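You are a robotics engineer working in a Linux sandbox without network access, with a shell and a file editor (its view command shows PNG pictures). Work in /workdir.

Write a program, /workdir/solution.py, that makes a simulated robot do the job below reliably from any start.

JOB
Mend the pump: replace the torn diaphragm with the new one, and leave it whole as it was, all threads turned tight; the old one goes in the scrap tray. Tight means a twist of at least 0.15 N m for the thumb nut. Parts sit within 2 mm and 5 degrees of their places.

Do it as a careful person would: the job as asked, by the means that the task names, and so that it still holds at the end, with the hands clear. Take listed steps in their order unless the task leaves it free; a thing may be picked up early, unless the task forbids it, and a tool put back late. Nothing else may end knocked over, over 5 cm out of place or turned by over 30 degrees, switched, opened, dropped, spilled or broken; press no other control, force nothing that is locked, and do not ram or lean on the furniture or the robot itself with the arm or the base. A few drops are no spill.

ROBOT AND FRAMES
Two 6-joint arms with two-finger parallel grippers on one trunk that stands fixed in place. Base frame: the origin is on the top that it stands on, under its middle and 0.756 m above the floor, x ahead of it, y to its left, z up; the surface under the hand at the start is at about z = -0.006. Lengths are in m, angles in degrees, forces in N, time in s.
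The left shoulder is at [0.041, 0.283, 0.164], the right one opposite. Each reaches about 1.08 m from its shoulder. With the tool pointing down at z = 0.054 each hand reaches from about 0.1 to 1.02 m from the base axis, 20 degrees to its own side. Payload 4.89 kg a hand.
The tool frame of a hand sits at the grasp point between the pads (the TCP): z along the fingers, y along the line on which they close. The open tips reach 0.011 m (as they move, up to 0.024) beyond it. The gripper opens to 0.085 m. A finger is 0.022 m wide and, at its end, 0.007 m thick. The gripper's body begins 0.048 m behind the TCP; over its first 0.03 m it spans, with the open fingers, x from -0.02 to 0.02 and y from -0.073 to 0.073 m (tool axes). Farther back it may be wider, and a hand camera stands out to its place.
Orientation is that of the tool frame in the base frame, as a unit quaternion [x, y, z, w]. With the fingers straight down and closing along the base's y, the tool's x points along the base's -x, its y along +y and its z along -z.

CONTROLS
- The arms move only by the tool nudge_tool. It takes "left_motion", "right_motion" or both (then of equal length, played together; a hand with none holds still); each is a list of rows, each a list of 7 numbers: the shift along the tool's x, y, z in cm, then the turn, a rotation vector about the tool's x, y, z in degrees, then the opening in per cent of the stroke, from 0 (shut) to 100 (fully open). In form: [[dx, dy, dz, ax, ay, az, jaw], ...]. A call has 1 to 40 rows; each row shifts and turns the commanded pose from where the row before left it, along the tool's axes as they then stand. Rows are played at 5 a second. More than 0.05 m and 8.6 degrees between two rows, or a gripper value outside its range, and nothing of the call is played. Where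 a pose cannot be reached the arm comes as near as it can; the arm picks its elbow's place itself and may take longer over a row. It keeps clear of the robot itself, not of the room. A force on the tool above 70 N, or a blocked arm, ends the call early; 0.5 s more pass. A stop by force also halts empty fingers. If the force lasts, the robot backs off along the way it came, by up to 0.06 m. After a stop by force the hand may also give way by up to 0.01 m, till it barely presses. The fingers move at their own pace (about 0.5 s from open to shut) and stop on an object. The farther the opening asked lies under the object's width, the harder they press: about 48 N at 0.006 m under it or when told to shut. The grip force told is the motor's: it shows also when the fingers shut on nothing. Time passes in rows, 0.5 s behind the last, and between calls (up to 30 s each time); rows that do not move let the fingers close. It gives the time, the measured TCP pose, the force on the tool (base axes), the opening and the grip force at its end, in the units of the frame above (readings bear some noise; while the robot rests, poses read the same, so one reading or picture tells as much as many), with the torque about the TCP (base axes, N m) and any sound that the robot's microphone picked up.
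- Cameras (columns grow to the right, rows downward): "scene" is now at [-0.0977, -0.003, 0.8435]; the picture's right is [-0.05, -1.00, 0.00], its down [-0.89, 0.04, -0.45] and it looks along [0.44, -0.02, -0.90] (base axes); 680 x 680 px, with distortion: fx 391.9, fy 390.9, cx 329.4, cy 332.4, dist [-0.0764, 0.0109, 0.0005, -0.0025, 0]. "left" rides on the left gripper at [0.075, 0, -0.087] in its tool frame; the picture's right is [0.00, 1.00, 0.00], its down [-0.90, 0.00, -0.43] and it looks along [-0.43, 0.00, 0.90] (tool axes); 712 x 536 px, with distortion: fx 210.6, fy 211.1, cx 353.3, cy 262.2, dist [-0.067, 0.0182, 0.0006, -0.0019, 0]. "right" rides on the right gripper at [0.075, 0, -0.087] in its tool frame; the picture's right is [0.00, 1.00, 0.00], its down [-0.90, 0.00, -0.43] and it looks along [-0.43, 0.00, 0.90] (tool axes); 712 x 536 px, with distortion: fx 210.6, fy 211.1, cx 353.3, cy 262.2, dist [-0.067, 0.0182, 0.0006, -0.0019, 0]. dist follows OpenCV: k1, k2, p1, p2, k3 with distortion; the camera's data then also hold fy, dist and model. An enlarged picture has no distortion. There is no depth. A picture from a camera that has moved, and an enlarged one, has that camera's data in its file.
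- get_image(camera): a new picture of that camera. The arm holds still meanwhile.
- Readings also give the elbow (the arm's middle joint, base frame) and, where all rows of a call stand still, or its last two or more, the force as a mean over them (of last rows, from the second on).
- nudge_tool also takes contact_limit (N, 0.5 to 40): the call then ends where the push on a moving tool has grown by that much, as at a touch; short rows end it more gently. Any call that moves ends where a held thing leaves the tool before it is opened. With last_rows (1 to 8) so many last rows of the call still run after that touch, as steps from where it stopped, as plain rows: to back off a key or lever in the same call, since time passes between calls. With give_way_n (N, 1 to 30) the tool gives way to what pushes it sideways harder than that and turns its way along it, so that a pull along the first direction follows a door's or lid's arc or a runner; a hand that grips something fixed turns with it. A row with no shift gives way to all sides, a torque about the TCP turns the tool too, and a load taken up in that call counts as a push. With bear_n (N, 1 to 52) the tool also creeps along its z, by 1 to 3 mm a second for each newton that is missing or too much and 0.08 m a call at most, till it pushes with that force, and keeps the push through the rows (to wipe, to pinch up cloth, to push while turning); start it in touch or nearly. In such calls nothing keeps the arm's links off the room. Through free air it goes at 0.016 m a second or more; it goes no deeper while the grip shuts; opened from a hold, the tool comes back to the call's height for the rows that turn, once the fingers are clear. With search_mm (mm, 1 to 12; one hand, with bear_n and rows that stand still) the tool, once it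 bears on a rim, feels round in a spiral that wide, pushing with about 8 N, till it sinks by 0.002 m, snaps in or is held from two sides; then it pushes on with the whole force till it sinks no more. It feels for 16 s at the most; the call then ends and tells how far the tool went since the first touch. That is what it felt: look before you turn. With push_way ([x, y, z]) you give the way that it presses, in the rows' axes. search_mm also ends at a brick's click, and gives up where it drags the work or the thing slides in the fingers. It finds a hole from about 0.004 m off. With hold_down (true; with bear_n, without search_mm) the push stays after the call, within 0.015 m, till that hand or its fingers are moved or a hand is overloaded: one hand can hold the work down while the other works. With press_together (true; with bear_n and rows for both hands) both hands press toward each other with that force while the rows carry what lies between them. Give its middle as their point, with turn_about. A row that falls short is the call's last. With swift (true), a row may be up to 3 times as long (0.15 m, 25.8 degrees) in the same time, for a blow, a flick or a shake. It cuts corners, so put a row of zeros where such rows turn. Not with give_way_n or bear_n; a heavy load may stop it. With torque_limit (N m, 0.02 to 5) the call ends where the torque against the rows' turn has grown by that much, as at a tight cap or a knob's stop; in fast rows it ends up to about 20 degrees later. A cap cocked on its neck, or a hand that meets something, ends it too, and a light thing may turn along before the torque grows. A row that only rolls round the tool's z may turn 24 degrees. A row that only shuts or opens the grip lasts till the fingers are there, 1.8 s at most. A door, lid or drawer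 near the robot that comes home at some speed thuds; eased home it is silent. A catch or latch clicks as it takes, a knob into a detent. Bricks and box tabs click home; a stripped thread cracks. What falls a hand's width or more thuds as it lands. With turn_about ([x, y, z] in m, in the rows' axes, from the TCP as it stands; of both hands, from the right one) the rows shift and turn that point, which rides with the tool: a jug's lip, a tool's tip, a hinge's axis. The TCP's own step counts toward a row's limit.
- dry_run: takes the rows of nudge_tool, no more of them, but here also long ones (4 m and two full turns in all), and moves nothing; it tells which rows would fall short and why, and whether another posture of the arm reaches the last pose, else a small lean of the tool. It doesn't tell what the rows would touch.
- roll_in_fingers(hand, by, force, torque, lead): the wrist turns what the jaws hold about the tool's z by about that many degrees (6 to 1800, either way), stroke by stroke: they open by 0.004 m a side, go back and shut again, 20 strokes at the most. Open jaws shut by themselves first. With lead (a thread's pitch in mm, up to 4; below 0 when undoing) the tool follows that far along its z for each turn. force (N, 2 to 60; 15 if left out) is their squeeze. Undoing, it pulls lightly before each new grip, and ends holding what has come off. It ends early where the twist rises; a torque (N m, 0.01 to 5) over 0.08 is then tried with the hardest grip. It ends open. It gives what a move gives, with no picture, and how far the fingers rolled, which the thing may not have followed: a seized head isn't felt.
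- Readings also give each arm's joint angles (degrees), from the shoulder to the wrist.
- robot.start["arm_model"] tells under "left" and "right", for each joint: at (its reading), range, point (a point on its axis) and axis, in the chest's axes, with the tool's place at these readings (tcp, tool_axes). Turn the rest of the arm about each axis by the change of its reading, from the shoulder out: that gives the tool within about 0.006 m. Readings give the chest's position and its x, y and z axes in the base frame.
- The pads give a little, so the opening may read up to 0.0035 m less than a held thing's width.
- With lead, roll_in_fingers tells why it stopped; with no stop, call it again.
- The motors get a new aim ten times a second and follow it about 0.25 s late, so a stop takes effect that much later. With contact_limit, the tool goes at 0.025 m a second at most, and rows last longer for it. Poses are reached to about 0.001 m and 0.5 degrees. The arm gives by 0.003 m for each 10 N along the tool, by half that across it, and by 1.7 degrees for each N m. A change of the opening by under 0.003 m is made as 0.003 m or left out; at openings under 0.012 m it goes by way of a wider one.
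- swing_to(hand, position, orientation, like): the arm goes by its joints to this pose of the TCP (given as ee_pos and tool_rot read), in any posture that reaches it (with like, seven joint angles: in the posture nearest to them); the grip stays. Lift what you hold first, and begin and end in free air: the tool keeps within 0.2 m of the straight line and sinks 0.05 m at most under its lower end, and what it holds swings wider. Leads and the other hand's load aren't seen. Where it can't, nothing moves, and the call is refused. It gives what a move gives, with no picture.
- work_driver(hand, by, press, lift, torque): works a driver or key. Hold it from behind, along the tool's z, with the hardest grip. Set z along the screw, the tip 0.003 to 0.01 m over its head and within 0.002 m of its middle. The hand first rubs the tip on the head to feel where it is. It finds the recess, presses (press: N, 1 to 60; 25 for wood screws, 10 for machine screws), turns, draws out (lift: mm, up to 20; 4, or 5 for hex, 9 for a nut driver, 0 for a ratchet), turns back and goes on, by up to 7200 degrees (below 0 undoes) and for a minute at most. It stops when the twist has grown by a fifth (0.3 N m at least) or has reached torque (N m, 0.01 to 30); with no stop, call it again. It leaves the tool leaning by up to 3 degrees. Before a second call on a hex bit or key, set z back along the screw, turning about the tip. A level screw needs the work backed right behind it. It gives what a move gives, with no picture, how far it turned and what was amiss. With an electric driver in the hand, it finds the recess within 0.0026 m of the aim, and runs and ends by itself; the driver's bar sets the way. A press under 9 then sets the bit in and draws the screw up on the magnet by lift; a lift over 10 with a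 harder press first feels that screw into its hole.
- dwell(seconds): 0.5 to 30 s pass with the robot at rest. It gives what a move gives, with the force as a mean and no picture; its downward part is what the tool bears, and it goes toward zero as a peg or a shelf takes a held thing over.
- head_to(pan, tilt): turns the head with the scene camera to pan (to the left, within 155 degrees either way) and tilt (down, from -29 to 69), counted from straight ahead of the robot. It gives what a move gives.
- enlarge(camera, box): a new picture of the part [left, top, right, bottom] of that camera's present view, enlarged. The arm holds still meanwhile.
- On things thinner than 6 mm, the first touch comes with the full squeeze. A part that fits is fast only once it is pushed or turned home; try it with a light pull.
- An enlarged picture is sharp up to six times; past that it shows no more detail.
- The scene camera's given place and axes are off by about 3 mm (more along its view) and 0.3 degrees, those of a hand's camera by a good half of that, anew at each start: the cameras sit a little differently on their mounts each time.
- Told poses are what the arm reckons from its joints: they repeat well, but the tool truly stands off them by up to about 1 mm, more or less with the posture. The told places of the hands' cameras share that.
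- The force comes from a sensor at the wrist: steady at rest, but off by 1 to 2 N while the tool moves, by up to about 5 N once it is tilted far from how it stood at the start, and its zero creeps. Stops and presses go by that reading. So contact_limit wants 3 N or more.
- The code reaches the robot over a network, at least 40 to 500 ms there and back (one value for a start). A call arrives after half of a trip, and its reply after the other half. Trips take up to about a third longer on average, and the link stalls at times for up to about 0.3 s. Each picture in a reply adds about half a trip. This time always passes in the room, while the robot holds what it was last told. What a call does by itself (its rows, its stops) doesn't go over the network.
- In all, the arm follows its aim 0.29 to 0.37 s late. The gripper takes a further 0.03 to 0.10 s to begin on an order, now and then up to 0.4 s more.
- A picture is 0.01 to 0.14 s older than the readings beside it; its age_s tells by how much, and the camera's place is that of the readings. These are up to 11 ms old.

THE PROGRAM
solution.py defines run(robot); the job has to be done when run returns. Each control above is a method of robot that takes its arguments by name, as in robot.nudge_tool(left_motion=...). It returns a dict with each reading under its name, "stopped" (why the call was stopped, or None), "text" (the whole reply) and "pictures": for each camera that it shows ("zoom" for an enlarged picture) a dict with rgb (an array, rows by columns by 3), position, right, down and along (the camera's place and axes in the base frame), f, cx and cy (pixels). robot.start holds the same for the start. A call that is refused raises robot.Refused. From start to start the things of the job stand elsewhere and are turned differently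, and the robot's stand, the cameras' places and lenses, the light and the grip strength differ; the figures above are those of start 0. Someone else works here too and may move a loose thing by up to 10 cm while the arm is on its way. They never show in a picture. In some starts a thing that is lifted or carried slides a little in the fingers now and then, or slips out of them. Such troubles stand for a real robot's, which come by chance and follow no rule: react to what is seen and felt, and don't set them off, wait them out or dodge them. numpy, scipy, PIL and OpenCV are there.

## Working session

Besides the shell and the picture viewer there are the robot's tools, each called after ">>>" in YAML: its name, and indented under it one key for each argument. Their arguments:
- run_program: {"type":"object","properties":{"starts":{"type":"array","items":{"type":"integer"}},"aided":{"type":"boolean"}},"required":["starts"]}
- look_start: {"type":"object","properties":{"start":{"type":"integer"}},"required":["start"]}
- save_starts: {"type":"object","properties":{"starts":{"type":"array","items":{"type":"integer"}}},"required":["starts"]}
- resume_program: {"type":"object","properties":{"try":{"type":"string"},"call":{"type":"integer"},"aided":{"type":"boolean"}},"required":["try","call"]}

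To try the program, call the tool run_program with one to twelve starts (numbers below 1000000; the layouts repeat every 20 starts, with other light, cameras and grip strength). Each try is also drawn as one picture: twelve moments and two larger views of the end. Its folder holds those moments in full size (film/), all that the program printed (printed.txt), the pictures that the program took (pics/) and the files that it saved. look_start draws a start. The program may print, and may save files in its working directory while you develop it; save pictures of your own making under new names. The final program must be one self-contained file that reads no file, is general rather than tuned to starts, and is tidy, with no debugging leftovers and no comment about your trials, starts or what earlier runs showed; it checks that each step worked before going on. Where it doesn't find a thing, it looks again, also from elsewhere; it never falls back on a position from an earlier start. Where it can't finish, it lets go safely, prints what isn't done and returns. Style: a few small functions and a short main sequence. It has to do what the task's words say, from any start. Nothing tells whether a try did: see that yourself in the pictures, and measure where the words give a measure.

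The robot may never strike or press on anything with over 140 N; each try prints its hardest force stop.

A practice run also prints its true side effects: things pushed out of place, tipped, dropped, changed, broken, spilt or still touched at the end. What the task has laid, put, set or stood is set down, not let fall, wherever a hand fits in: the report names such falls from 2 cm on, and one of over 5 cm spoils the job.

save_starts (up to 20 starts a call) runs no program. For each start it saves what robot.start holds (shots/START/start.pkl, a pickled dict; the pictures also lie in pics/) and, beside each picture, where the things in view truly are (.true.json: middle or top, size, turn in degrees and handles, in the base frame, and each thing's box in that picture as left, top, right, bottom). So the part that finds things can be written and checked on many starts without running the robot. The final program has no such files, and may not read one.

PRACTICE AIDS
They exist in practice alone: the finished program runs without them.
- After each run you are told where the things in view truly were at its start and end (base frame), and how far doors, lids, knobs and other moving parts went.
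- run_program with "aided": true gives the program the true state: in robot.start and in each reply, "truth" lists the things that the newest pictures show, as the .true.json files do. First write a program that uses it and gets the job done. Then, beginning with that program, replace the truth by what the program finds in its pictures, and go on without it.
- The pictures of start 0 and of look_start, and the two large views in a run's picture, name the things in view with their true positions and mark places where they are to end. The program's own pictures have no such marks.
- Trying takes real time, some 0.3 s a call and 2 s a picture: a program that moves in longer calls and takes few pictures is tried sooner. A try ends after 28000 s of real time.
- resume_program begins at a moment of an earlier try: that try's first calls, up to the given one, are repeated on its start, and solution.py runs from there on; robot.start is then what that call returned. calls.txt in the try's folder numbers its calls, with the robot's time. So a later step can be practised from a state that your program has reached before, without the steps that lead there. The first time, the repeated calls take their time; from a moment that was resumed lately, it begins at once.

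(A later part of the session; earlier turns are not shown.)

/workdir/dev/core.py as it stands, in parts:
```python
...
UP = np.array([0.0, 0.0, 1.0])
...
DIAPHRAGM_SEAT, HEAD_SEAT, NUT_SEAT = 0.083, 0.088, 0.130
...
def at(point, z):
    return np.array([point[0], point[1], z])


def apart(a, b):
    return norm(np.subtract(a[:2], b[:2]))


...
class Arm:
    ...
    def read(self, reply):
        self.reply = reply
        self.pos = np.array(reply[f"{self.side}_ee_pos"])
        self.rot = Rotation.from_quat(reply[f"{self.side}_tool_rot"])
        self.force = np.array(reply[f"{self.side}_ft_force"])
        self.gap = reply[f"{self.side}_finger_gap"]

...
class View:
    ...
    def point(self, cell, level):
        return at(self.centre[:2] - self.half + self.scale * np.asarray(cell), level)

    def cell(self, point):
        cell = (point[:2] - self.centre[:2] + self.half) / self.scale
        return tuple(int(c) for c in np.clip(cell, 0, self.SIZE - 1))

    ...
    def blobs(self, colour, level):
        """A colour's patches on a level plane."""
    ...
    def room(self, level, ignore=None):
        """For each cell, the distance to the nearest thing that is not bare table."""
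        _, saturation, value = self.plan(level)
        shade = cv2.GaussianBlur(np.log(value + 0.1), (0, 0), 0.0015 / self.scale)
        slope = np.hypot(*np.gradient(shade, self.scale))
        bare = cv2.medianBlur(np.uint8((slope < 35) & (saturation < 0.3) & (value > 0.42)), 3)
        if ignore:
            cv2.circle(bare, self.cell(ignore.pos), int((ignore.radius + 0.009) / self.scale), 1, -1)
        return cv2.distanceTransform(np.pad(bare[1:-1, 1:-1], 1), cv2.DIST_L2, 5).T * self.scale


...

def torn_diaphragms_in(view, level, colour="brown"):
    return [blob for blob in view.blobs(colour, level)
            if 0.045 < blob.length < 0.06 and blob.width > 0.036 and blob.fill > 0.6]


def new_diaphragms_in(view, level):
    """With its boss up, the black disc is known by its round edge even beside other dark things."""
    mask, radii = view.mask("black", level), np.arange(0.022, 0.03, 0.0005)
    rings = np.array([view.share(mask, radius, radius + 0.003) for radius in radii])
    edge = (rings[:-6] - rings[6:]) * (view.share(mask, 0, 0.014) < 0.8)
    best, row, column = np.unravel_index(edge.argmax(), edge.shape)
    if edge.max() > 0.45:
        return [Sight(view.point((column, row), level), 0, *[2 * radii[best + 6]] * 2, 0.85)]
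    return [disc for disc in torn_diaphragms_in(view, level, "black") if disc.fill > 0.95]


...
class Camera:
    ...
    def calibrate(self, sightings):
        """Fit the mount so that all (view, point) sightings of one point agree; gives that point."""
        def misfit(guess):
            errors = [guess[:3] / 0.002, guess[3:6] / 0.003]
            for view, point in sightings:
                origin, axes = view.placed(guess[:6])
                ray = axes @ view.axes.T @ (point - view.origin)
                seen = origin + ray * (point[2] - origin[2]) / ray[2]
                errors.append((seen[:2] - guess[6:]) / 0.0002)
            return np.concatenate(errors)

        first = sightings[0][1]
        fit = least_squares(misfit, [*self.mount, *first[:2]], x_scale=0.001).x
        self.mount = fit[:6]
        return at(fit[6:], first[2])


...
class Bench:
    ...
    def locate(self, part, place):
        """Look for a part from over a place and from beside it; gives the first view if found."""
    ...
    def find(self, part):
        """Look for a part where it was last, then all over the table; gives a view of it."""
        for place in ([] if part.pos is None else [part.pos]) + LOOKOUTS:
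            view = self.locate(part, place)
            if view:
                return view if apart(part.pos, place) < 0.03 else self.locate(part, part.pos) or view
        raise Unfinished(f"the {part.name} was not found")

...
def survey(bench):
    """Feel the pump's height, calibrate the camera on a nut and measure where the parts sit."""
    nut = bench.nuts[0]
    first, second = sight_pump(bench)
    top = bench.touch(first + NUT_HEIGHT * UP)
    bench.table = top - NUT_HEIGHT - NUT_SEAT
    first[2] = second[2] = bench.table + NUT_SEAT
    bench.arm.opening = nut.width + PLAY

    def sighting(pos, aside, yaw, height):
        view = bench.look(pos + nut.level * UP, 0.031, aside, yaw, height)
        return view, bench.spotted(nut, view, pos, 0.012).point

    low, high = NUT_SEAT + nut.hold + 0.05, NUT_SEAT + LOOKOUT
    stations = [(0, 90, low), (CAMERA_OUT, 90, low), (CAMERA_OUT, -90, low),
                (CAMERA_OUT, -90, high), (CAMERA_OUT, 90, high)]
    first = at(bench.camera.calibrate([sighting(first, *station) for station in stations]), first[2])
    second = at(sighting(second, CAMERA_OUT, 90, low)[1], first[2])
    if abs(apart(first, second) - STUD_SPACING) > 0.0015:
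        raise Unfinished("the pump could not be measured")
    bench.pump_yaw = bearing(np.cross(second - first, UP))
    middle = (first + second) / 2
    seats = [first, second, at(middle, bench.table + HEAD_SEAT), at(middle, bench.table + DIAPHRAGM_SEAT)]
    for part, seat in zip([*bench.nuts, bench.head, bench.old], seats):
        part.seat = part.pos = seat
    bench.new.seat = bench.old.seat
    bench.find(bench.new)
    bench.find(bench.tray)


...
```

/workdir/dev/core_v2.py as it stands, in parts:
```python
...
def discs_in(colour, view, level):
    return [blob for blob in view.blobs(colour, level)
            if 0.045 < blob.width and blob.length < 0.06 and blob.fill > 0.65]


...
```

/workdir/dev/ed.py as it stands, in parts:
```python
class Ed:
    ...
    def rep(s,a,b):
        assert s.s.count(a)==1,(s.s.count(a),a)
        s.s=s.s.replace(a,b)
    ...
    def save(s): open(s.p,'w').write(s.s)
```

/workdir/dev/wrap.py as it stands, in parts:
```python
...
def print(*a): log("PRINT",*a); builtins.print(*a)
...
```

```bash
cd /workdir && ls runs | tail -15 && ls runs/*start212* | head -30 && cat runs/*start212*/printed.txt && cat dev/ed.py && cat dev/wrap.py && cat dev/t_flip.py
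```

```text
022_start146
023_start210
023_start211
023_start212
023_start213
023_start214
023_start215
023_start216
023_start217
023_start218
023_start219
024_start212
024_start214
025_start212
026_start212
runs/023_start212:
calls.txt
film
film.png
pics
printed.txt
solution.py

runs/024_start212:
calls.txt
film
film.png
log.txt
pics
printed.txt
solution.py

runs/025_start212:
calls.txt
film
film.png
pics
printed.txt
solution.py

runs/026_start212:
calls.txt
film
film.png
pics
Trying again: the thumb nut has slipped out of the fingers.
Trying again: the hand met something on its way.
Trying again: the hand met something on its way.
Trying again: the hand met something on its way.
The pump is mended and both nuts are tight.
The pump is mended and both nuts are tight.
[0.3577, -0.063, 0.0472] [105.   0.  -0.] stopped in row 5 (right hand): the force on the tool changed by as much as was asked; the commanded pose now lies on the row's line, as far along as the tool got [0.0, 0.1, -1.0]
[0.3582, -0.0631, 0.0296] [165.  -0.  -0.] stopped in row 10 (right hand): the force on the tool changed by as much as was asked; the commanded pose now lies on the row's line, as far along as the tool got [-0.7, 0.1, -1.1]
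class Ed:
    def __init__(s,p): s.p=p; s.s=open(p).read()
    def rep(s,a,b):
        assert s.s.count(a)==1,(s.s.count(a),a)
        s.s=s.s.replace(a,b)
    def between(s,a,b,new):
        i=s.s.index(a); j=s.s.index(b,i) if b else len(s.s)
        s.s=s.s[:i]+new+s.s[j:]
    def save(s): open(s.p,'w').write(s.s)

# ======== practice wrapper
import builtins, sys, traceback
np.set_printoptions(precision=1, suppress=True, linewidth=200)
def log(*a):
    with open("log.txt","a") as f: builtins.print(*a,file=f)
def print(*a): log("PRINT",*a); builtins.print(*a)
TRUE={}
DROP=None
MEASURE=False
NAMES={"thumb nut":"thumb nut","head":"valve plate","torn diaphragm":"torn diaphragm","new diaphragm":"new diaphragm","scrap tray":"scrap tray"}
def true_of(part,near):
    c=[t for t in TRUE.get("t",[]) if t["name"]==NAMES[part.name]]
    if not c: return None
    t=min(c,key=lambda t:apart(t["centre"],near))
    return at(t["centre"],t["foot_top_z"][0]),t["tilt"],t["yaw"]
class Spy:
    def __init__(s,robot): s.r=robot; s.start=robot.start; s.Refused=robot.Refused; s.n=0; s.bench=None; s.fuse=None; s.drops={}; s.rng=np.random.default_rng(int(robot.start["pictures"]["right"]["rgb"].sum()))
    def __getattr__(s,name):
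        f=getattr(s.r,name)
        def g(**kw):
            held=s.bench and s.bench.arm.held; dropped=False
            if not held: s.fuse=None
            elif DROP and name=="nudge_tool" and len(kw)==1 and any(any(row[:6]) for row in kw["right_motion"]):
                if s.fuse is None: s.fuse=s.rng.uniform(2,30) if s.rng.random()<DROP[held.name] and s.drops.get(id(held),0)<3 else 10**6
                rows=kw["right_motion"]; way=np.cumsum([norm(row[:3]) for row in rows])
                if s.fuse<=way[-1]:
                    j=rows[0][6]; k=int((way<s.fuse).sum()); more=(rows[k:]+[[0]*7]*4)[:4]
                    kw={"right_motion":rows[:k]+[list(m[:6])+[j+(15 if i<2 else 0)] for i,m in enumerate(more)]+[[0]*6+[j]]*6}; dropped=True; s.fuse=10**6
                    s.drops[id(held)]=s.drops.get(id(held),0)+1
                s.fuse-=way[-1]
            r=f(**kw); s.n+=1
            if dropped: log("DROP",held.name,"from",np.array(r["right_ee_pos"])*1000,[(t["name"],t["centre"],t["yaw"],t["tilt"]) for t in r.get("truth",[]) if t["name"] in (("valve plate","head cover") if held.name=="head" else (held.name,)) or "valve" in t["name"] and held.name=="head"])
            if "truth" in r: TRUE["t"]=r["truth"]
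            who=">".join(fr.name for fr in traceback.extract_stack()[:-1] if fr.name not in("run","core_run","g","play","feel","move","<module>","<lambda>","<listcomp>","w","main","persist","take","_run_module_as_main","_run_code"))[-44:]
            if "right_ee_pos" in r and "left_motion" not in kw:
                e=(Rotation.from_quat(r["right_tool_rot"])*DOWN.inv()).as_euler("ZYX",degrees=True)
                extra={k:v for k,v in r.items() if (not k.startswith(("left","right","chest","head","pictures","text","truth","stopped")) and k!="t") or ("right" in k and not k.startswith(("right_","stopped")) and "allow" not in k)}
                h=""
                if s.bench and s.bench.arm.held and TRUE:
                    t=true_of(s.bench.arm.held,r["right_ee_pos"])
                    if t: h="in %s %s"%(Rotation.from_quat(r["right_tool_rot"]).inv().apply(t[0]-r["right_ee_pos"])*1000,t[1])
                st=(r["stopped"] or "").replace("(right hand): the force on the tool changed by as much as was asked; the commanded pose now lies on the row's line, as far along as the tool got","CONTACT")
                log(s.n,r["t"],who,np.array(r["right_ee_pos"])*1000,e,"F",np.array(r["right_ft_force"]),"Tz",r["right_ft_torque"][2],"gap %.1f"%(r["right_finger_gap"]*1000),h,st,extra or "")
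            elif name!="nudge_tool": log(s.n,name,who,r["text"][:60])
            return r
        return g
def spy_on(cls,name):
    f=getattr(cls,name)
    def w(self,part,*a,**k):
        out=f(self,part,*a,**k)
        if name=="touch": log("EST touch",(out-part[2])*1000); return out
        t=true_of(part,part.pos) if name!="free_spot" else None
        log("EST",name,part.name,(out if name=="free_spot" else part.pos)*1000,"err",t and (part.pos-t[0])*1000,t and t[1:],part.sight and np.array(part.sight[1:])*(1,1000,1000,100))
        return out
    setattr(cls,name,w)
for _n in("find","pick","touch","free_spot"): spy_on(Bench,_n)
_init=Bench.__init__
def _i(self,robot): _init(self,robot); robot.bench=self
Bench.__init__=_i
_cal=Camera.calibrate
def _c(self,s):
    p=_cal(self,s); res=[]
    for view,point in s:
        o,a=view.placed(self.mount); ray=a@view.axes.T@(point-view.origin); res+=list((o+ray*(point[2]-o[2])/ray[2]-p)[:2])
    log("EST calib",self.mount[:3]*1000,np.degrees(self.mount[3:]).round(2).tolist(),"res",(np.array(res)*1000).round(2).tolist(),p*1000); return p
Camera.calibrate=_c
core_run=run
def run(robot):
    spy=Spy(robot)
    try: main(spy)
    except Exception: print("CRASH",traceback.format_exc()[-900:])
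    if TRUE:
        for t in robot.get_image(camera="right")["truth"]:
            if "centre" in t and t["name"]!="leaflet": log("END",t["name"],t["centre"],t["yaw"],t["tilt"])
    if MEASURE and all(n.pos is n.seat for n in spy.bench.nuts):
        b=spy.bench; a=b.arm
        for n in b.nuts:
            a.opening=0.038; a.travel(n.seat+(n.hold+0.04)*UP,90,0); a.travel(n.seat+(n.hold+0.001)*UP,90,0,rest=2); a.jaws(0.013); T=[a.reply["right_ft_torque"][2]]
            for k in range(12): a.play([[0,0,0,0,0,-1 if k<6 else -5]]); T.append(a.reply["right_ft_torque"][2])
            log("EST undo torque",T); a.resync(); a.jaws(0.038); a.move(a.aim+0.04*UP)
main=core_run
def main(robot):
    b=Bench(robot); a=b.arm
    persist(b,park_left_arm); persist(b,survey)
    n=b.new; persist(b,put_aside,n)
    w=Bench.ways_to_take
    for k in range(3):
        try:
            Bench.ways_to_take=lambda s,p:[(y,*DISC_TURN) for y in range(-90,211,15)]
            persist(b,Bench.pick,n); Bench.ways_to_take=w
            if k:
                spot=b.free_spot(n,-70,75); b.carry(n,spot+(0.05+0.03*k)*UP,-70,88); a.release(); n.pos=spot.copy()
            persist(b,Bench.clear_hand); b.look(n.pos)
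            print("lies",true_of(n,n.pos)[1])
            persist(b,put_aside,n)
        except Unfinished as e: print(e); break
    b.clear_hand()
```

View /workdir/runs/026_start212/film.png

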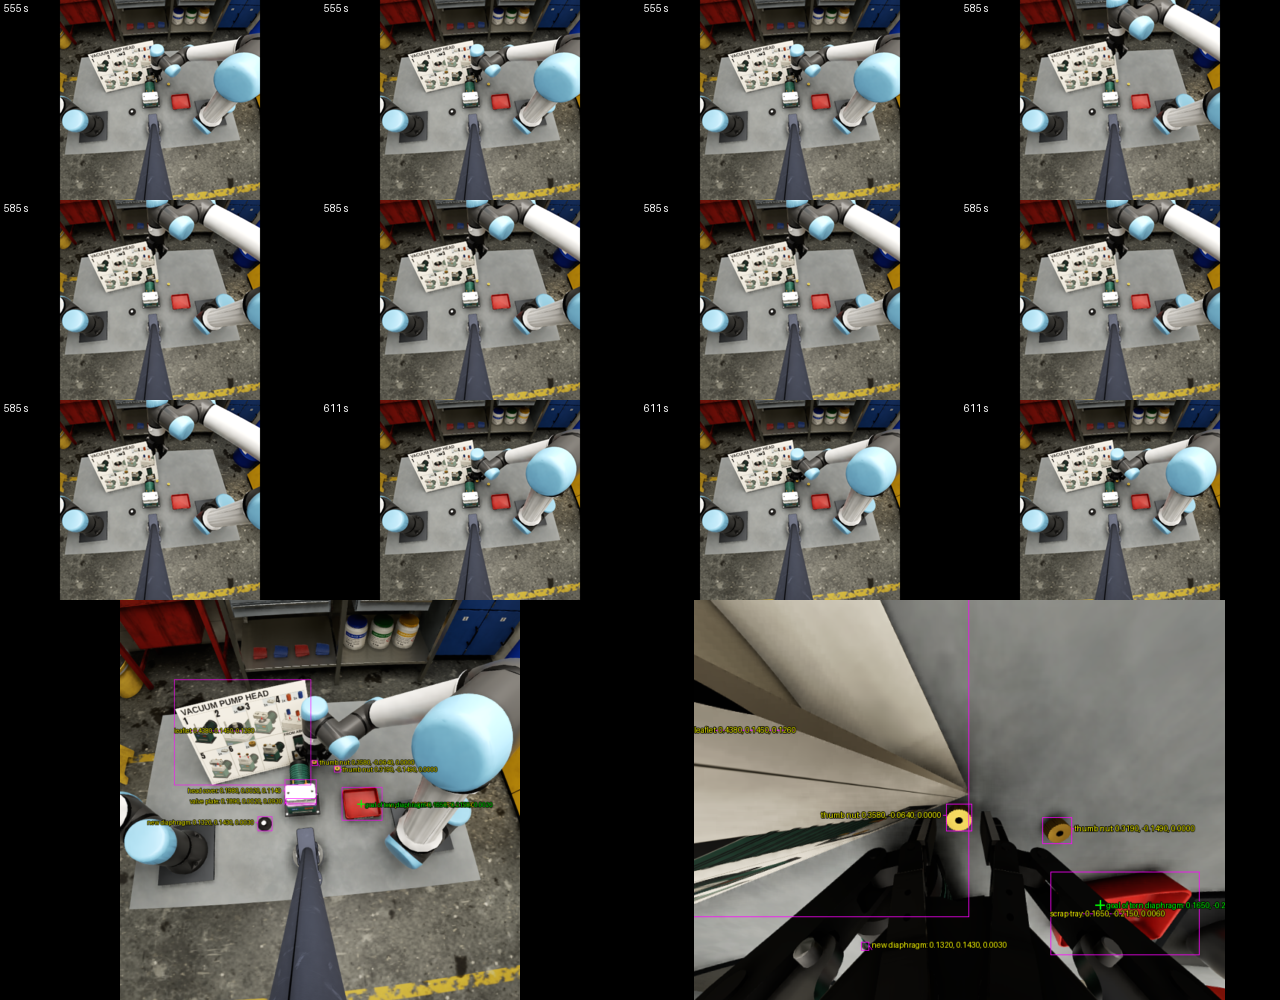

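```bash
cd /workdir && cat runs/026_start212/solution.py | tail -30; ls runs/026_start212/pics runs/026_start212/film | head -40; grep -n "" runs/023_start212/calls.txt | sed -n 1,5p | cut -c1-200; grep -n "EST\|PRINT" runs/024_start212/log.txt | head -40 | cut -c1-200
```

```text
import numpy as np
from scipy.spatial.transform import Rotation
def run(robot):
    r=robot.start
    print(r["right_ee_pos"],(Rotation.from_quat(r["right_tool_rot"])*Rotation.from_quat([0,1,0,0]).inv()).as_euler("ZYX",degrees=True).round(),r["stopped"],r["right_ft_force"])
    robot.get_image(camera="right")
runs/026_start212/film:
00_555s.png
01_555s.png
02_555s.png
03_585s.png
04_585s.png
05_585s.png
06_585s.png
07_585s.png
08_585s.png
09_611s.png
10_611s.png
11_611s.png

runs/026_start212/pics:
171_right.json
171_right.png
1:1 0.9 s nudge_tool
2:2 4.3 s nudge_tool
3:3 6.8 s nudge_tool
4:4 9.4 s nudge_tool
5:5 12.0 s nudge_tool
9:EST touch -3.478247380840793
22:EST calib [-0.3 -0.7  0.6] [-0.02, -0.14, 0.07] res [-0.13, 0.02, -0.11, -0.02, -0.27, -0.02, 0.27, 0.02, 0.24, 0.0] [188.1 -35.9 131.5]
35:EST find new diaphragm [133.5 143.3  -6. ] err [1.5 0.3 0. ] (0, 120.0) [ 0. 51. 51. 85.]
52:EST find scrap tray [ 166.2 -214.7   -6. ] err [1.2 0.3 0. ] (0, -92.0) [ 88.4 131.4 111.8  99.2]
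57:EST free_spot thumb nut [ 319.5 -147.8   -6. ] err None None None
62:EST find thumb nut [188.4 -36.1 124. ] err [ 1.4 -0.1  0. ] (0, -92.0) [135.   22.   22.   98.3]
70:EST pick thumb nut [188.1 -35.9 124. ] err [1.1 0.1 0. ] (0, -92.0) [90.  26.8 22.3 90.2]
84:EST free_spot thumb nut [ 424.5 -162.8   -6. ] err None None None
89:EST find thumb nut [191.3  40.2 124. ] err [1.3 0.2 0. ] (0, -92.0) [135.   22.   21.6  98. ]
97:EST pick thumb nut [190.8  40.3 124. ] err [0.8 0.3 0. ] (0, -92.0) [90.  27.2 22.3 90.1]
111:EST free_spot head [ 364.5 -297.8   -6. ] err None None None
116:EST find head [190.9   1.8  82. ] err [ 1.9 -0.2  0. ] (0, -92.0) [-2.6 13.   8.5 94.4]
124:EST pick head [189.5   2.2  82. ] err [0.5 0.2 0. ] (0, -92.0) [-2.4 14.7  9.3 96.3]
136:EST find scrap tray [ 165.9 -214.8   -6. ] err [0.9 0.2 0. ] (0, -92.0) [ 88.4 131.5 111.7  99.2]
141:EST find torn diaphragm [189.9   1.8  77. ] err [ 0.9 -0.2  0. ] (0, -92.0) [180.   53.3  52.7  87.1]
149:EST pick torn diaphragm [189.5   2.2  77. ] err [0.5 0.2 0. ] (0, -92.0) [87.1 53.1 53.  81.9]
164:EST find scrap tray [ 166.2 -214.7   -6. ] err [1.2 0.3 0. ] (0, -92.0) [ 88.2 131.4 111.7  85.7]
170:EST find new diaphragm [133.5 143.3  -6. ] err [1.5 0.3 0. ] (0, 120.0) [ 0. 51. 51. 85.]
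178:EST pick new diaphragm [132.9 142.9  -6. ] err [-0.1 -0.1  0. ] (0, 120.0) [ 0. 53. 53. 85.]
190:EST touch 0.09999999999997511
199:EST find head [ 365.  -298.1   -6. ] err [ 2.  -0.1  0. ] (0, -92.0) [-2.4 13.3  7.2 96.3]
207:EST pick head [ 364.5 -298.9   -6. ] err [-0.5 -0.9  0. ] (0, -92.0) [-2.1 14.2  9.6 91.2]
220:EST touch 0.10000000000000286
226:EST find thumb nut [ 425.5 -162.4   -6. ] err [ 1.5 -0.4  0. ] (0, -92.0) [180.   23.2  22.7  98.8]
234:EST pick thumb nut [ 424.5 -161.6   -6. ] err [1.5 0.4 0. ] (0, -92.0) [26.8 24.  23.6 83.6]
254:EST touch 0.09999999999998899
260:EST find thumb nut [ 319.5 -148.4   -6. ] err [ 1.5 -0.4  0. ] (0, -93.0) [180.   23.8  22.7  98.4]
268:EST pick thumb nut [ 318.8 -148.    -6. ] err [0.8 0.  0. ] (0, -93.0) [90.  26.5 22.7 84.6]
286:EST touch 0.09999999999998899
287:PRINT The pump is mended and both nuts are tight.
```

```bash
cd /workdir && cat > /tmp/e.py <<'EOF'
import sys; sys.path.insert(0,'dev')
from ed import Ed
e=Ed('dev/core.py')
e.rep('''            cv2.circle(bare, self.cell(ignore.pos), int((ignore.radius + 0.009) / self.scale), 1, -1)
''','''            radius = int((ignore.radius + 0.009) / self.scale)
            cv2.circle(bare, self.cell(ignore.pos), radius, 1, -1)
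''')
e.rep('''def torn_diaphragms_in(view, level, colour="brown"):
    return [blob for blob in view.blobs(colour, level)
            if 0.045 < blob.length < 0.06 and blob.width > 0.036 and blob.fill > 0.6]
''','''def discs_in(view, level, colour):
    return [blob for blob in view.blobs(colour, level)
            if 0.045 < blob.length < 0.06 and blob.width > 0.036 and blob.fill > 0.6]


def torn_diaphragms_in(view, level):
    return discs_in(view, level, "brown")
''')
e.rep('torn_diaphragms_in(view, level, "black")','discs_in(view, level, "black")')
e.rep('''"""Fit the mount so that all (view, point) sightings of one point agree; gives that point."""''',
'''"""Fit the mount so that all (view, point) sightings of a point agree; gives the point."""''')
e.rep('''            if view:
                return view if apart(part.pos, place) < 0.03 else self.locate(part, part.pos) or view
''','''            if view and apart(part.pos, place) >= 0.03:
                view = self.locate(part, part.pos) or view
            if view:
                return view
''')
e.rep('''    first = at(bench.camera.calibrate([sighting(first, *station) for station in stations]), first[2])
''','''    sightings = [sighting(first, *station) for station in stations]
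    first = at(bench.camera.calibrate(sightings), first[2])
''')
e.rep('''    middle = (first + second) / 2
    seats = [first, second, at(middle, bench.table + HEAD_SEAT), at(middle, bench.table + DIAPHRAGM_SEAT)]
''','''    middle = at((first + second) / 2, bench.table)
    seats = [first, second, middle + HEAD_SEAT * UP, middle + DIAPHRAGM_SEAT * UP]
''')
e.save()
EOF
python3 /tmp/e.py && awk 'length>100{print FILENAME": "FNR}' dev/core.py; python3 - <<'EOF'
import ast,re
s=open('/workdir/dev/core.py').read(); t=ast.parse(s)
names=[]
for n in ast.walk(t):
    if isinstance(n,(ast.Import,ast.ImportFrom)): names+=[(a.asname or a.name) for a in n.names]
    if isinstance(n,(ast.FunctionDef,ast.ClassDef)): names.append(n.name)
for n in t.body:
    if isinstance(n,ast.Assign):
        for x in ast.walk(n.targets[0]):
            if isinstance(x,ast.Name): names.append(x.id)
print([n for n in names if len(re.findall(r'\b'+n+r'\b',s))<2])
EOF
cat dev/core.py dev/wrap.py dev/t_flip.py > solution.py
```

```text
[]
```

>>> run_program:
  starts: [147,148,149]
  aided: true

```text
start 147: the program ran to its end; ended at 505 s after 251 calls; force stops 1, the hardest at 95 N; side effects: none; picture: runs/027_start147/film.png
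truly, at the start (base frame, m): new diaphragm middle [0.482, 0.122, 0.001], turned -139.0 degrees; valve plate middle [0.242, 0.093, 0.091], turned -93.0 degrees; head cover middle [0.252, 0.093, 0.112], turned -93.0 degrees; thumb nut middle [0.245, 0.131, 0.129], turned -93.0 degrees; thumb nut middle [0.24, 0.055, 0.129], turned -93.0 degrees; scrap top [0.393, -0.128, -0.004], turned -110.0 degrees; leaflet middle [0.573, 0.398, 0.125], turned -89.0 degrees; scrap tray middle [0.393, -0.128, 0.005], turned -110.0 degrees
truly, at the end (base frame, m): new diaphragm middle [0.225, -0.081, 0.02], turned -149.0 degrees; valve plate middle [0.242, 0.093, 0.091], turned -93.0 degrees; head cover middle [0.252, 0.093, 0.112], turned -93.0 degrees; thumb nut middle [0.245, 0.131, 0.129], turned -93.0 degrees; thumb nut middle [0.24, 0.055, 0.129], turned -93.0 degrees; scrap top [0.393, -0.128, -0.004], turned -110.0 degrees; scrap tray middle [0.393, -0.128, 0.005], turned -110.0 degrees
Trying again: the hand met something on its way.
lies 180
Trying again: the new diaphragm had to be taken aslant.
lies 80
the new diaphragm was not found

start 148: the program ran to its end; ended at 242 s after 128 calls; force stops 0; side effects: none; picture: runs/027_start148/film.png
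truly, at the start (base frame, m): new diaphragm middle [0.272, 0.167, 0.001], turned 108.0 degrees; valve plate middle [0.182, 0.069, 0.091], turned -88.0 degrees; head cover middle [0.191, 0.07, 0.112], turned -88.0 degrees; thumb nut middle [0.181, 0.107, 0.129], turned -88.0 degrees; thumb nut middle [0.183, 0.031, 0.129], turned -88.0 degrees; scrap top [0.375, -0.153, -0.004], turned -77.0 degrees; leaflet middle [0.47, 0.365, 0.125], turned -75.0 degrees; scrap tray middle [0.375, -0.153, 0.005], turned -77.0 degrees
truly, at the end (base frame, m): new diaphragm middle [0.214, -0.152, 0.001], turned -79.0 degrees; valve plate middle [0.182, 0.069, 0.091], turned -88.0 degrees; head cover middle [0.191, 0.07, 0.112], turned -88.0 degrees; thumb nut middle [0.181, 0.107, 0.129], turned -88.0 degrees; thumb nut middle [0.183, 0.031, 0.129], turned -88.0 degrees; scrap top [0.375, -0.153, -0.004], turned -77.0 degrees; scrap tray middle [0.375, -0.153, 0.005], turned -77.0 degrees
Trying again: a pose is out of reach.
Trying again: a pose is out of reach.
Trying again: a pose is out of reach.
Trying again: a pose is out of reach.
Trying again: a pose is out of reach.
Trying again: a pose is out of reach.
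Trying again: a pose is out of reach.
Trying again: a pose is out of reach.
Trying again: a pose is out of reach.
Trying again: a pose is out of reach.
Trying again: a pose is out of reach.
Trying again: a pose is out of reach.
12 tries failed
CRASH Traceback (most recent call last):
  File "solution.py", line 905, in run
    try: main(spy)
         ~~~~^^^^^
  File "solution.py", line 932, in main
    b.clear_hand()
    ~~~~~~~~~~~~^^
  File "solution.py", line 634, in clear_hand
    arm.move(at(arm.aim, self.table + LOOKOUT))
    ~~~~~~~~^^^^^^^^^^^^^^^^^^^^^^^^^^^^^^^^^^^
  File "solution.py", line 162, in move
    if not self.feel(*pose, **options):
           ~~~~~~~~~^^^^^^^^^^^^^^^^^^
  File "solution.py", line 151, in feel
    if not self.play(self.rows([(*pos, yaw, lean)], step, 7), rest, **options):
           ~~~~~~~~~^^^^^^^^^^^^^^^^^^^^^^^^^^^^^^^^^^^^^^^^^^^^^^^^^^^^^^^^^^
  File "solution.py", line 141, in play
    raise OutOfReach("a pose is out of reach")
<run_path>.OutOfReach: a pose is out of reach

start 149: the program ran to its end; ended at 567 s after 273 calls; force stops 0; side effects: none; picture: runs/027_start149/film.png
truly, at the start (base frame, m): new diaphragm middle [0.156, 0.108, 0.004], turned -13.0 degrees; valve plate middle [0.263, 0.076, 0.094], turned -93.0 degrees; head cover middle [0.272, 0.075, 0.115], turned -93.0 degrees; thumb nut middle [0.265, 0.114, 0.132], turned -93.0 degrees; thumb nut middle [0.261, 0.038, 0.132], turned -93.0 degrees; scrap top [0.25, -0.124, -0.001], turned -175.0 degrees; leaflet middle [0.56, 0.217, 0.128], turned -101.0 degrees
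truly, at the end (base frame, m): new diaphragm middle [0.558, -0.104, 0.004], turned -11.0 degrees; valve plate middle [0.263, 0.076, 0.094], turned -93.0 degrees; head cover middle [0.272, 0.075, 0.115], turned -93.0 degrees; thumb nut middle [0.265, 0.114, 0.132], turned -93.0 degrees; thumb nut middle [0.261, 0.038, 0.132], turned -93.0 degrees; scrap top [0.25, -0.124, -0.001], turned -175.0 degrees; leaflet middle [0.56, 0.217, 0.128], turned -101.0 degrees; scrap tray middle [0.25, -0.124, 0.008], turned -175.0 degrees
lies 180
Trying again: the fingers did not close on the new diaphragm.
Trying again: the new diaphragm had to be taken aslant.
Trying again: the new diaphragm has slipped out of the fingers.
lies 0
Trying again: the new diaphragm has slipped out of the fingers.
lies 0
```

```bash
cd /workdir && grep -n "PRINT" runs/027_start147/log.txt | head -3; n=$(grep -n "PRINT" runs/027_start147/log.txt | head -1 | cut -d: -f1); sed -n "$((n-14)),$((n+14))p" runs/027_start147/log.txt | cut -c1-260; echo; n=$(grep -n "PRINT" runs/027_start148/log.txt | head -1 | cut -d: -f1); sed -n "$((n-14)),$((n+5))p" runs/027_start148/log.txt | cut -c1-260
```

```text
111:PRINT Trying again: the hand met something on its way.
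141:PRINT lies 180
162:PRINT Trying again: the new diaphragm had to be taken aslant.
95 163.7 put_aside>lay>release>jaws [222.9 -87.4  22.8] [87.   0.2  0.2] F [0.  0.  0.7] Tz 0.03 gap 33.6   
96 164.8 put_aside>lay [222.9 -87.7  73.2] [86.8  0.2 -0.3] F [-0.2 -0.1  0.6] Tz 0.0 gap 33.6   
97 166.8 clear_hand [221.6 -88.9 312.7] [86.8  0.2 -0.3] F [0.2 0.  0.1] Tz 0.0 gap 33.6   
98 168.3 pick>find>locate>look>travel [221.6 -13.1 313.4] [89.5 -0.3 -0.3] F [ 0.  -0.3  0.1] Tz 0.01 gap 33.6   
99 enlarge pick>find>locate>look>view 2.23 times; it has an f, cx and cy of its own
100 169.9 pick>find>locate>look>travel [222.3 -87.  312.7] [89.8 -0.1 -0.2] F [0.4 0.4 0.3] Tz 0.01 gap 33.6   
101 enlarge pick>find>locate>look>view 2.73 times; it has an f, cx and cy of its own
EST find new diaphragm [222.6 -87.2  -7.3] err [ 0.6 -1.2  0.7] (0, -142.0) [ 0. 51. 51. 85.]
102 dry_run pick>approach>reaches right hand would fall short: row 3 (row 3: the arm would mee
103 dry_run pick>approach>reaches every row is in reach
104 176.1 pick>approach>travel [190.5 -55.7 312.8] [-44.9 -45.1  -0.1] F [-0.8  0.3 -0.3] Tz 0.05 gap 33.6   
105 187.4 pick>approach>travel [190.6 -55.9  59.7] [-44.7 -45.1  -0.2] F [-1.1  0.7 -0.1] Tz 0.08 gap 33.6   
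106 188.6 pick [195.1 -61.3  52.6] [-44.7 -45.1  -0.2] F [-0.9  0.7  0.2] Tz 0.04 gap 33.6   
107 190.7 pick [209.7 -75.2  32.1] [-44.8 -45.   -0.3] F [-2.   0.7  1.3] Tz 0.05 gap 33.6  stopped in row 8 CONTACT 
PRINT Trying again: the hand met something on its way.
108 193.1 clear_hand [209.2 -76.1 313.1] [-44.8 -44.9  -0.1] F [-0.8  0.6 -0.3] Tz 0.03 gap 33.6   
109 198.4 pick>find>locate>look>travel [221.9 -12.8 312.7] [89.9 -0.3 -0.3] F [ 0.1 -0.3  0.2] Tz 0.01 gap 33.6   
110 enlarge pick>find>locate>look>view 2.23 times; it has an f, cx and cy of its own
111 200.1 pick>find>locate>look>travel [221.9 -87.4 312.5] [89.8 -0.2 -0.2] F [0.4 0.1 0.5] Tz 0.02 gap 33.6   
112 enlarge pick>find>locate>look>view 2.73 times; it has an f, cx and cy of its own
EST find new diaphragm [ 205.8 -106.    -7.3] err [ 0.8 -1.   0.7] (0, -142.0) [ 0. 51. 51. 85.]
113 dry_run pick>approach>reaches every row is in reach
114 206.6 pick>approach>travel [183.2 -66.7 313. ] [-59.9 -45.1  -0.1] F [-0.3  0.  -0.1] Tz 0.01 gap 33.6   
115 217.9 pick>approach>travel [182.4 -67.9  59.4] [-60.  -45.1  -0. ] F [-0.6  0.3  0.5] Tz 0.08 gap 33.6   
116 219.1 pick [186.3 -72.6  52.6] [-60.  -45.1  -0. ] F [-0.5  0.4  0.6] Tz 0.05 gap 33.6   
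117 222.0 pick [199.8 -97.5  24.3] [-60.  -45.1  -0. ] F [0.2 0.6 0.1] Tz -0.04 gap 33.6   
118 223.3 pick>grip>jaws [199.7 -97.4  24.4] [-60.  -45.1  -0. ] F [-0.8  0.9  0.7] Tz -0.01 gap 17.6   
119 225.6 pick [186.1 -72.7  52.3] [-60.  -45.1  -0. ] F [-0.3  0.1 -0.6] Tz 0.03 gap 17.6 in [16.1  0.1 29.6] 0  
EST pick new diaphragm [ 205.8 -106.    -7.3] err [ 14.8 -25.  -27.3] (0, -142.0) [ 0. 51. 51. 85.]

103 dry_run clear_hand>free_spot>reaches right hand would fall short: row 4, 5 (row 4: the arm would 
104 dry_run clear_hand>free_spot>reaches right hand would fall short: row 4, 5 (row 4: the arm would 
105 dry_run clear_hand>free_spot>reaches right hand would fall short: row 4, 5 (row 4: the arm would 
106 dry_run clear_hand>free_spot>reaches right hand would fall short: row 5 (row 5: the arm would mee
107 dry_run clear_hand>free_spot>reaches right hand would fall short: row 5 (row 5: the arm would mee
108 dry_run clear_hand>free_spot>reaches every row is in reach
EST free_spot new diaphragm [ 206.5 -125.8   -8. ] err None None [ 0. 51. 51. 85.]
109 211.4 clear_hand>lay>carry>travel [ 218.  -156.8  313.2] [-68.8  74.8   1.1] F [-1.7  1.8 -2.2] Tz -0.15 gap 17.6 in [-21.5  -0.4  32.2] 118  
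110 219.1 clear_hand>lay>carry>travel [ 217.8 -157.   142.3] [-68.7  74.8   0.9] F [-1.8  2.1 -1.7] Tz -0.12 gap 17.6 in [-21.6   0.   32.3] 118  
111 221.6 clear_hand>lay>carry [ 217.8 -157.    47.2] [-68.7  74.8   0.9] F [-1.7  1.9 -1.8] Tz -0.13 gap 17.6 in [-22.5   0.   32.6] 118  
112 224.1 clear_hand>lay>sink [ 218.6 -157.4   19.8] [-69.9  73.8  -0.5] F [-2.2  0.8 -5.9] Tz -0.27 gap 17.6 in [-22.6   0.2  32.5] 117 stopped in row 9 CONTACT 
113 226.1 clear_hand>lay>release>jaws [ 218.4 -157.4   19.9] [-68.9  73.9   0.7] F [-2.3  2.  -2. ] Tz -0.23 gap 34.4   
114 227.4 clear_hand>lay [ 217.7 -157.2   70.5] [-68.4  73.9   1.5] F [-2.   2.  -1.8] Tz -0.19 gap 34.4   
115 228.8 clear_hand [ 218.2 -157.8  109. ] [-68.6  74.    1.4] F [-2.   2.  -1.9] Tz -0.21 gap 34.4   {'right hand out of reach, approached as far as the arm can': "row 2 (row 2: the arm would meet the robot's body; short by 0.03 m and 0.0 degrees)"}
PRINT Trying again: a pose is out of reach.
116 229.9 clear_hand [ 218.2 -157.6  110.4] [-68.6  74.2   1.2] F [-2.1  2.1 -1.9] Tz -0.21 gap 34.4   {'right hand out of reach, approached as far as the arm can': "row 1 (row 1: the arm would meet the robot's body; short by 0.032 m and 1.0 degrees)"}
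PRINT Trying again: a pose is out of reach.
117 231.0 clear_hand [ 218.2 -157.7  110.4] [-68.6  74.2   1.2] F [-2.1  2.  -2. ] Tz -0.22 gap 34.4   {'right hand out of reach, approached as far as the arm can': "row 1 (row 1: the arm would meet the robot's body; short by 0.034 m and 1.0 degrees)"}
PRINT Trying again: a pose is out of reach.
118 232.0 clear_hand [ 218.2 -157.7  110.4] [-68.6  74.2   1.2] F [-2.1  2.  -1.9] Tz -0.2 gap 34.4   {'right hand out of reach, approached as far as the arm can': "row 1 (row 1: the arm would meet the robot's body; short by 0.034 m and 1.0 degrees)"}
```

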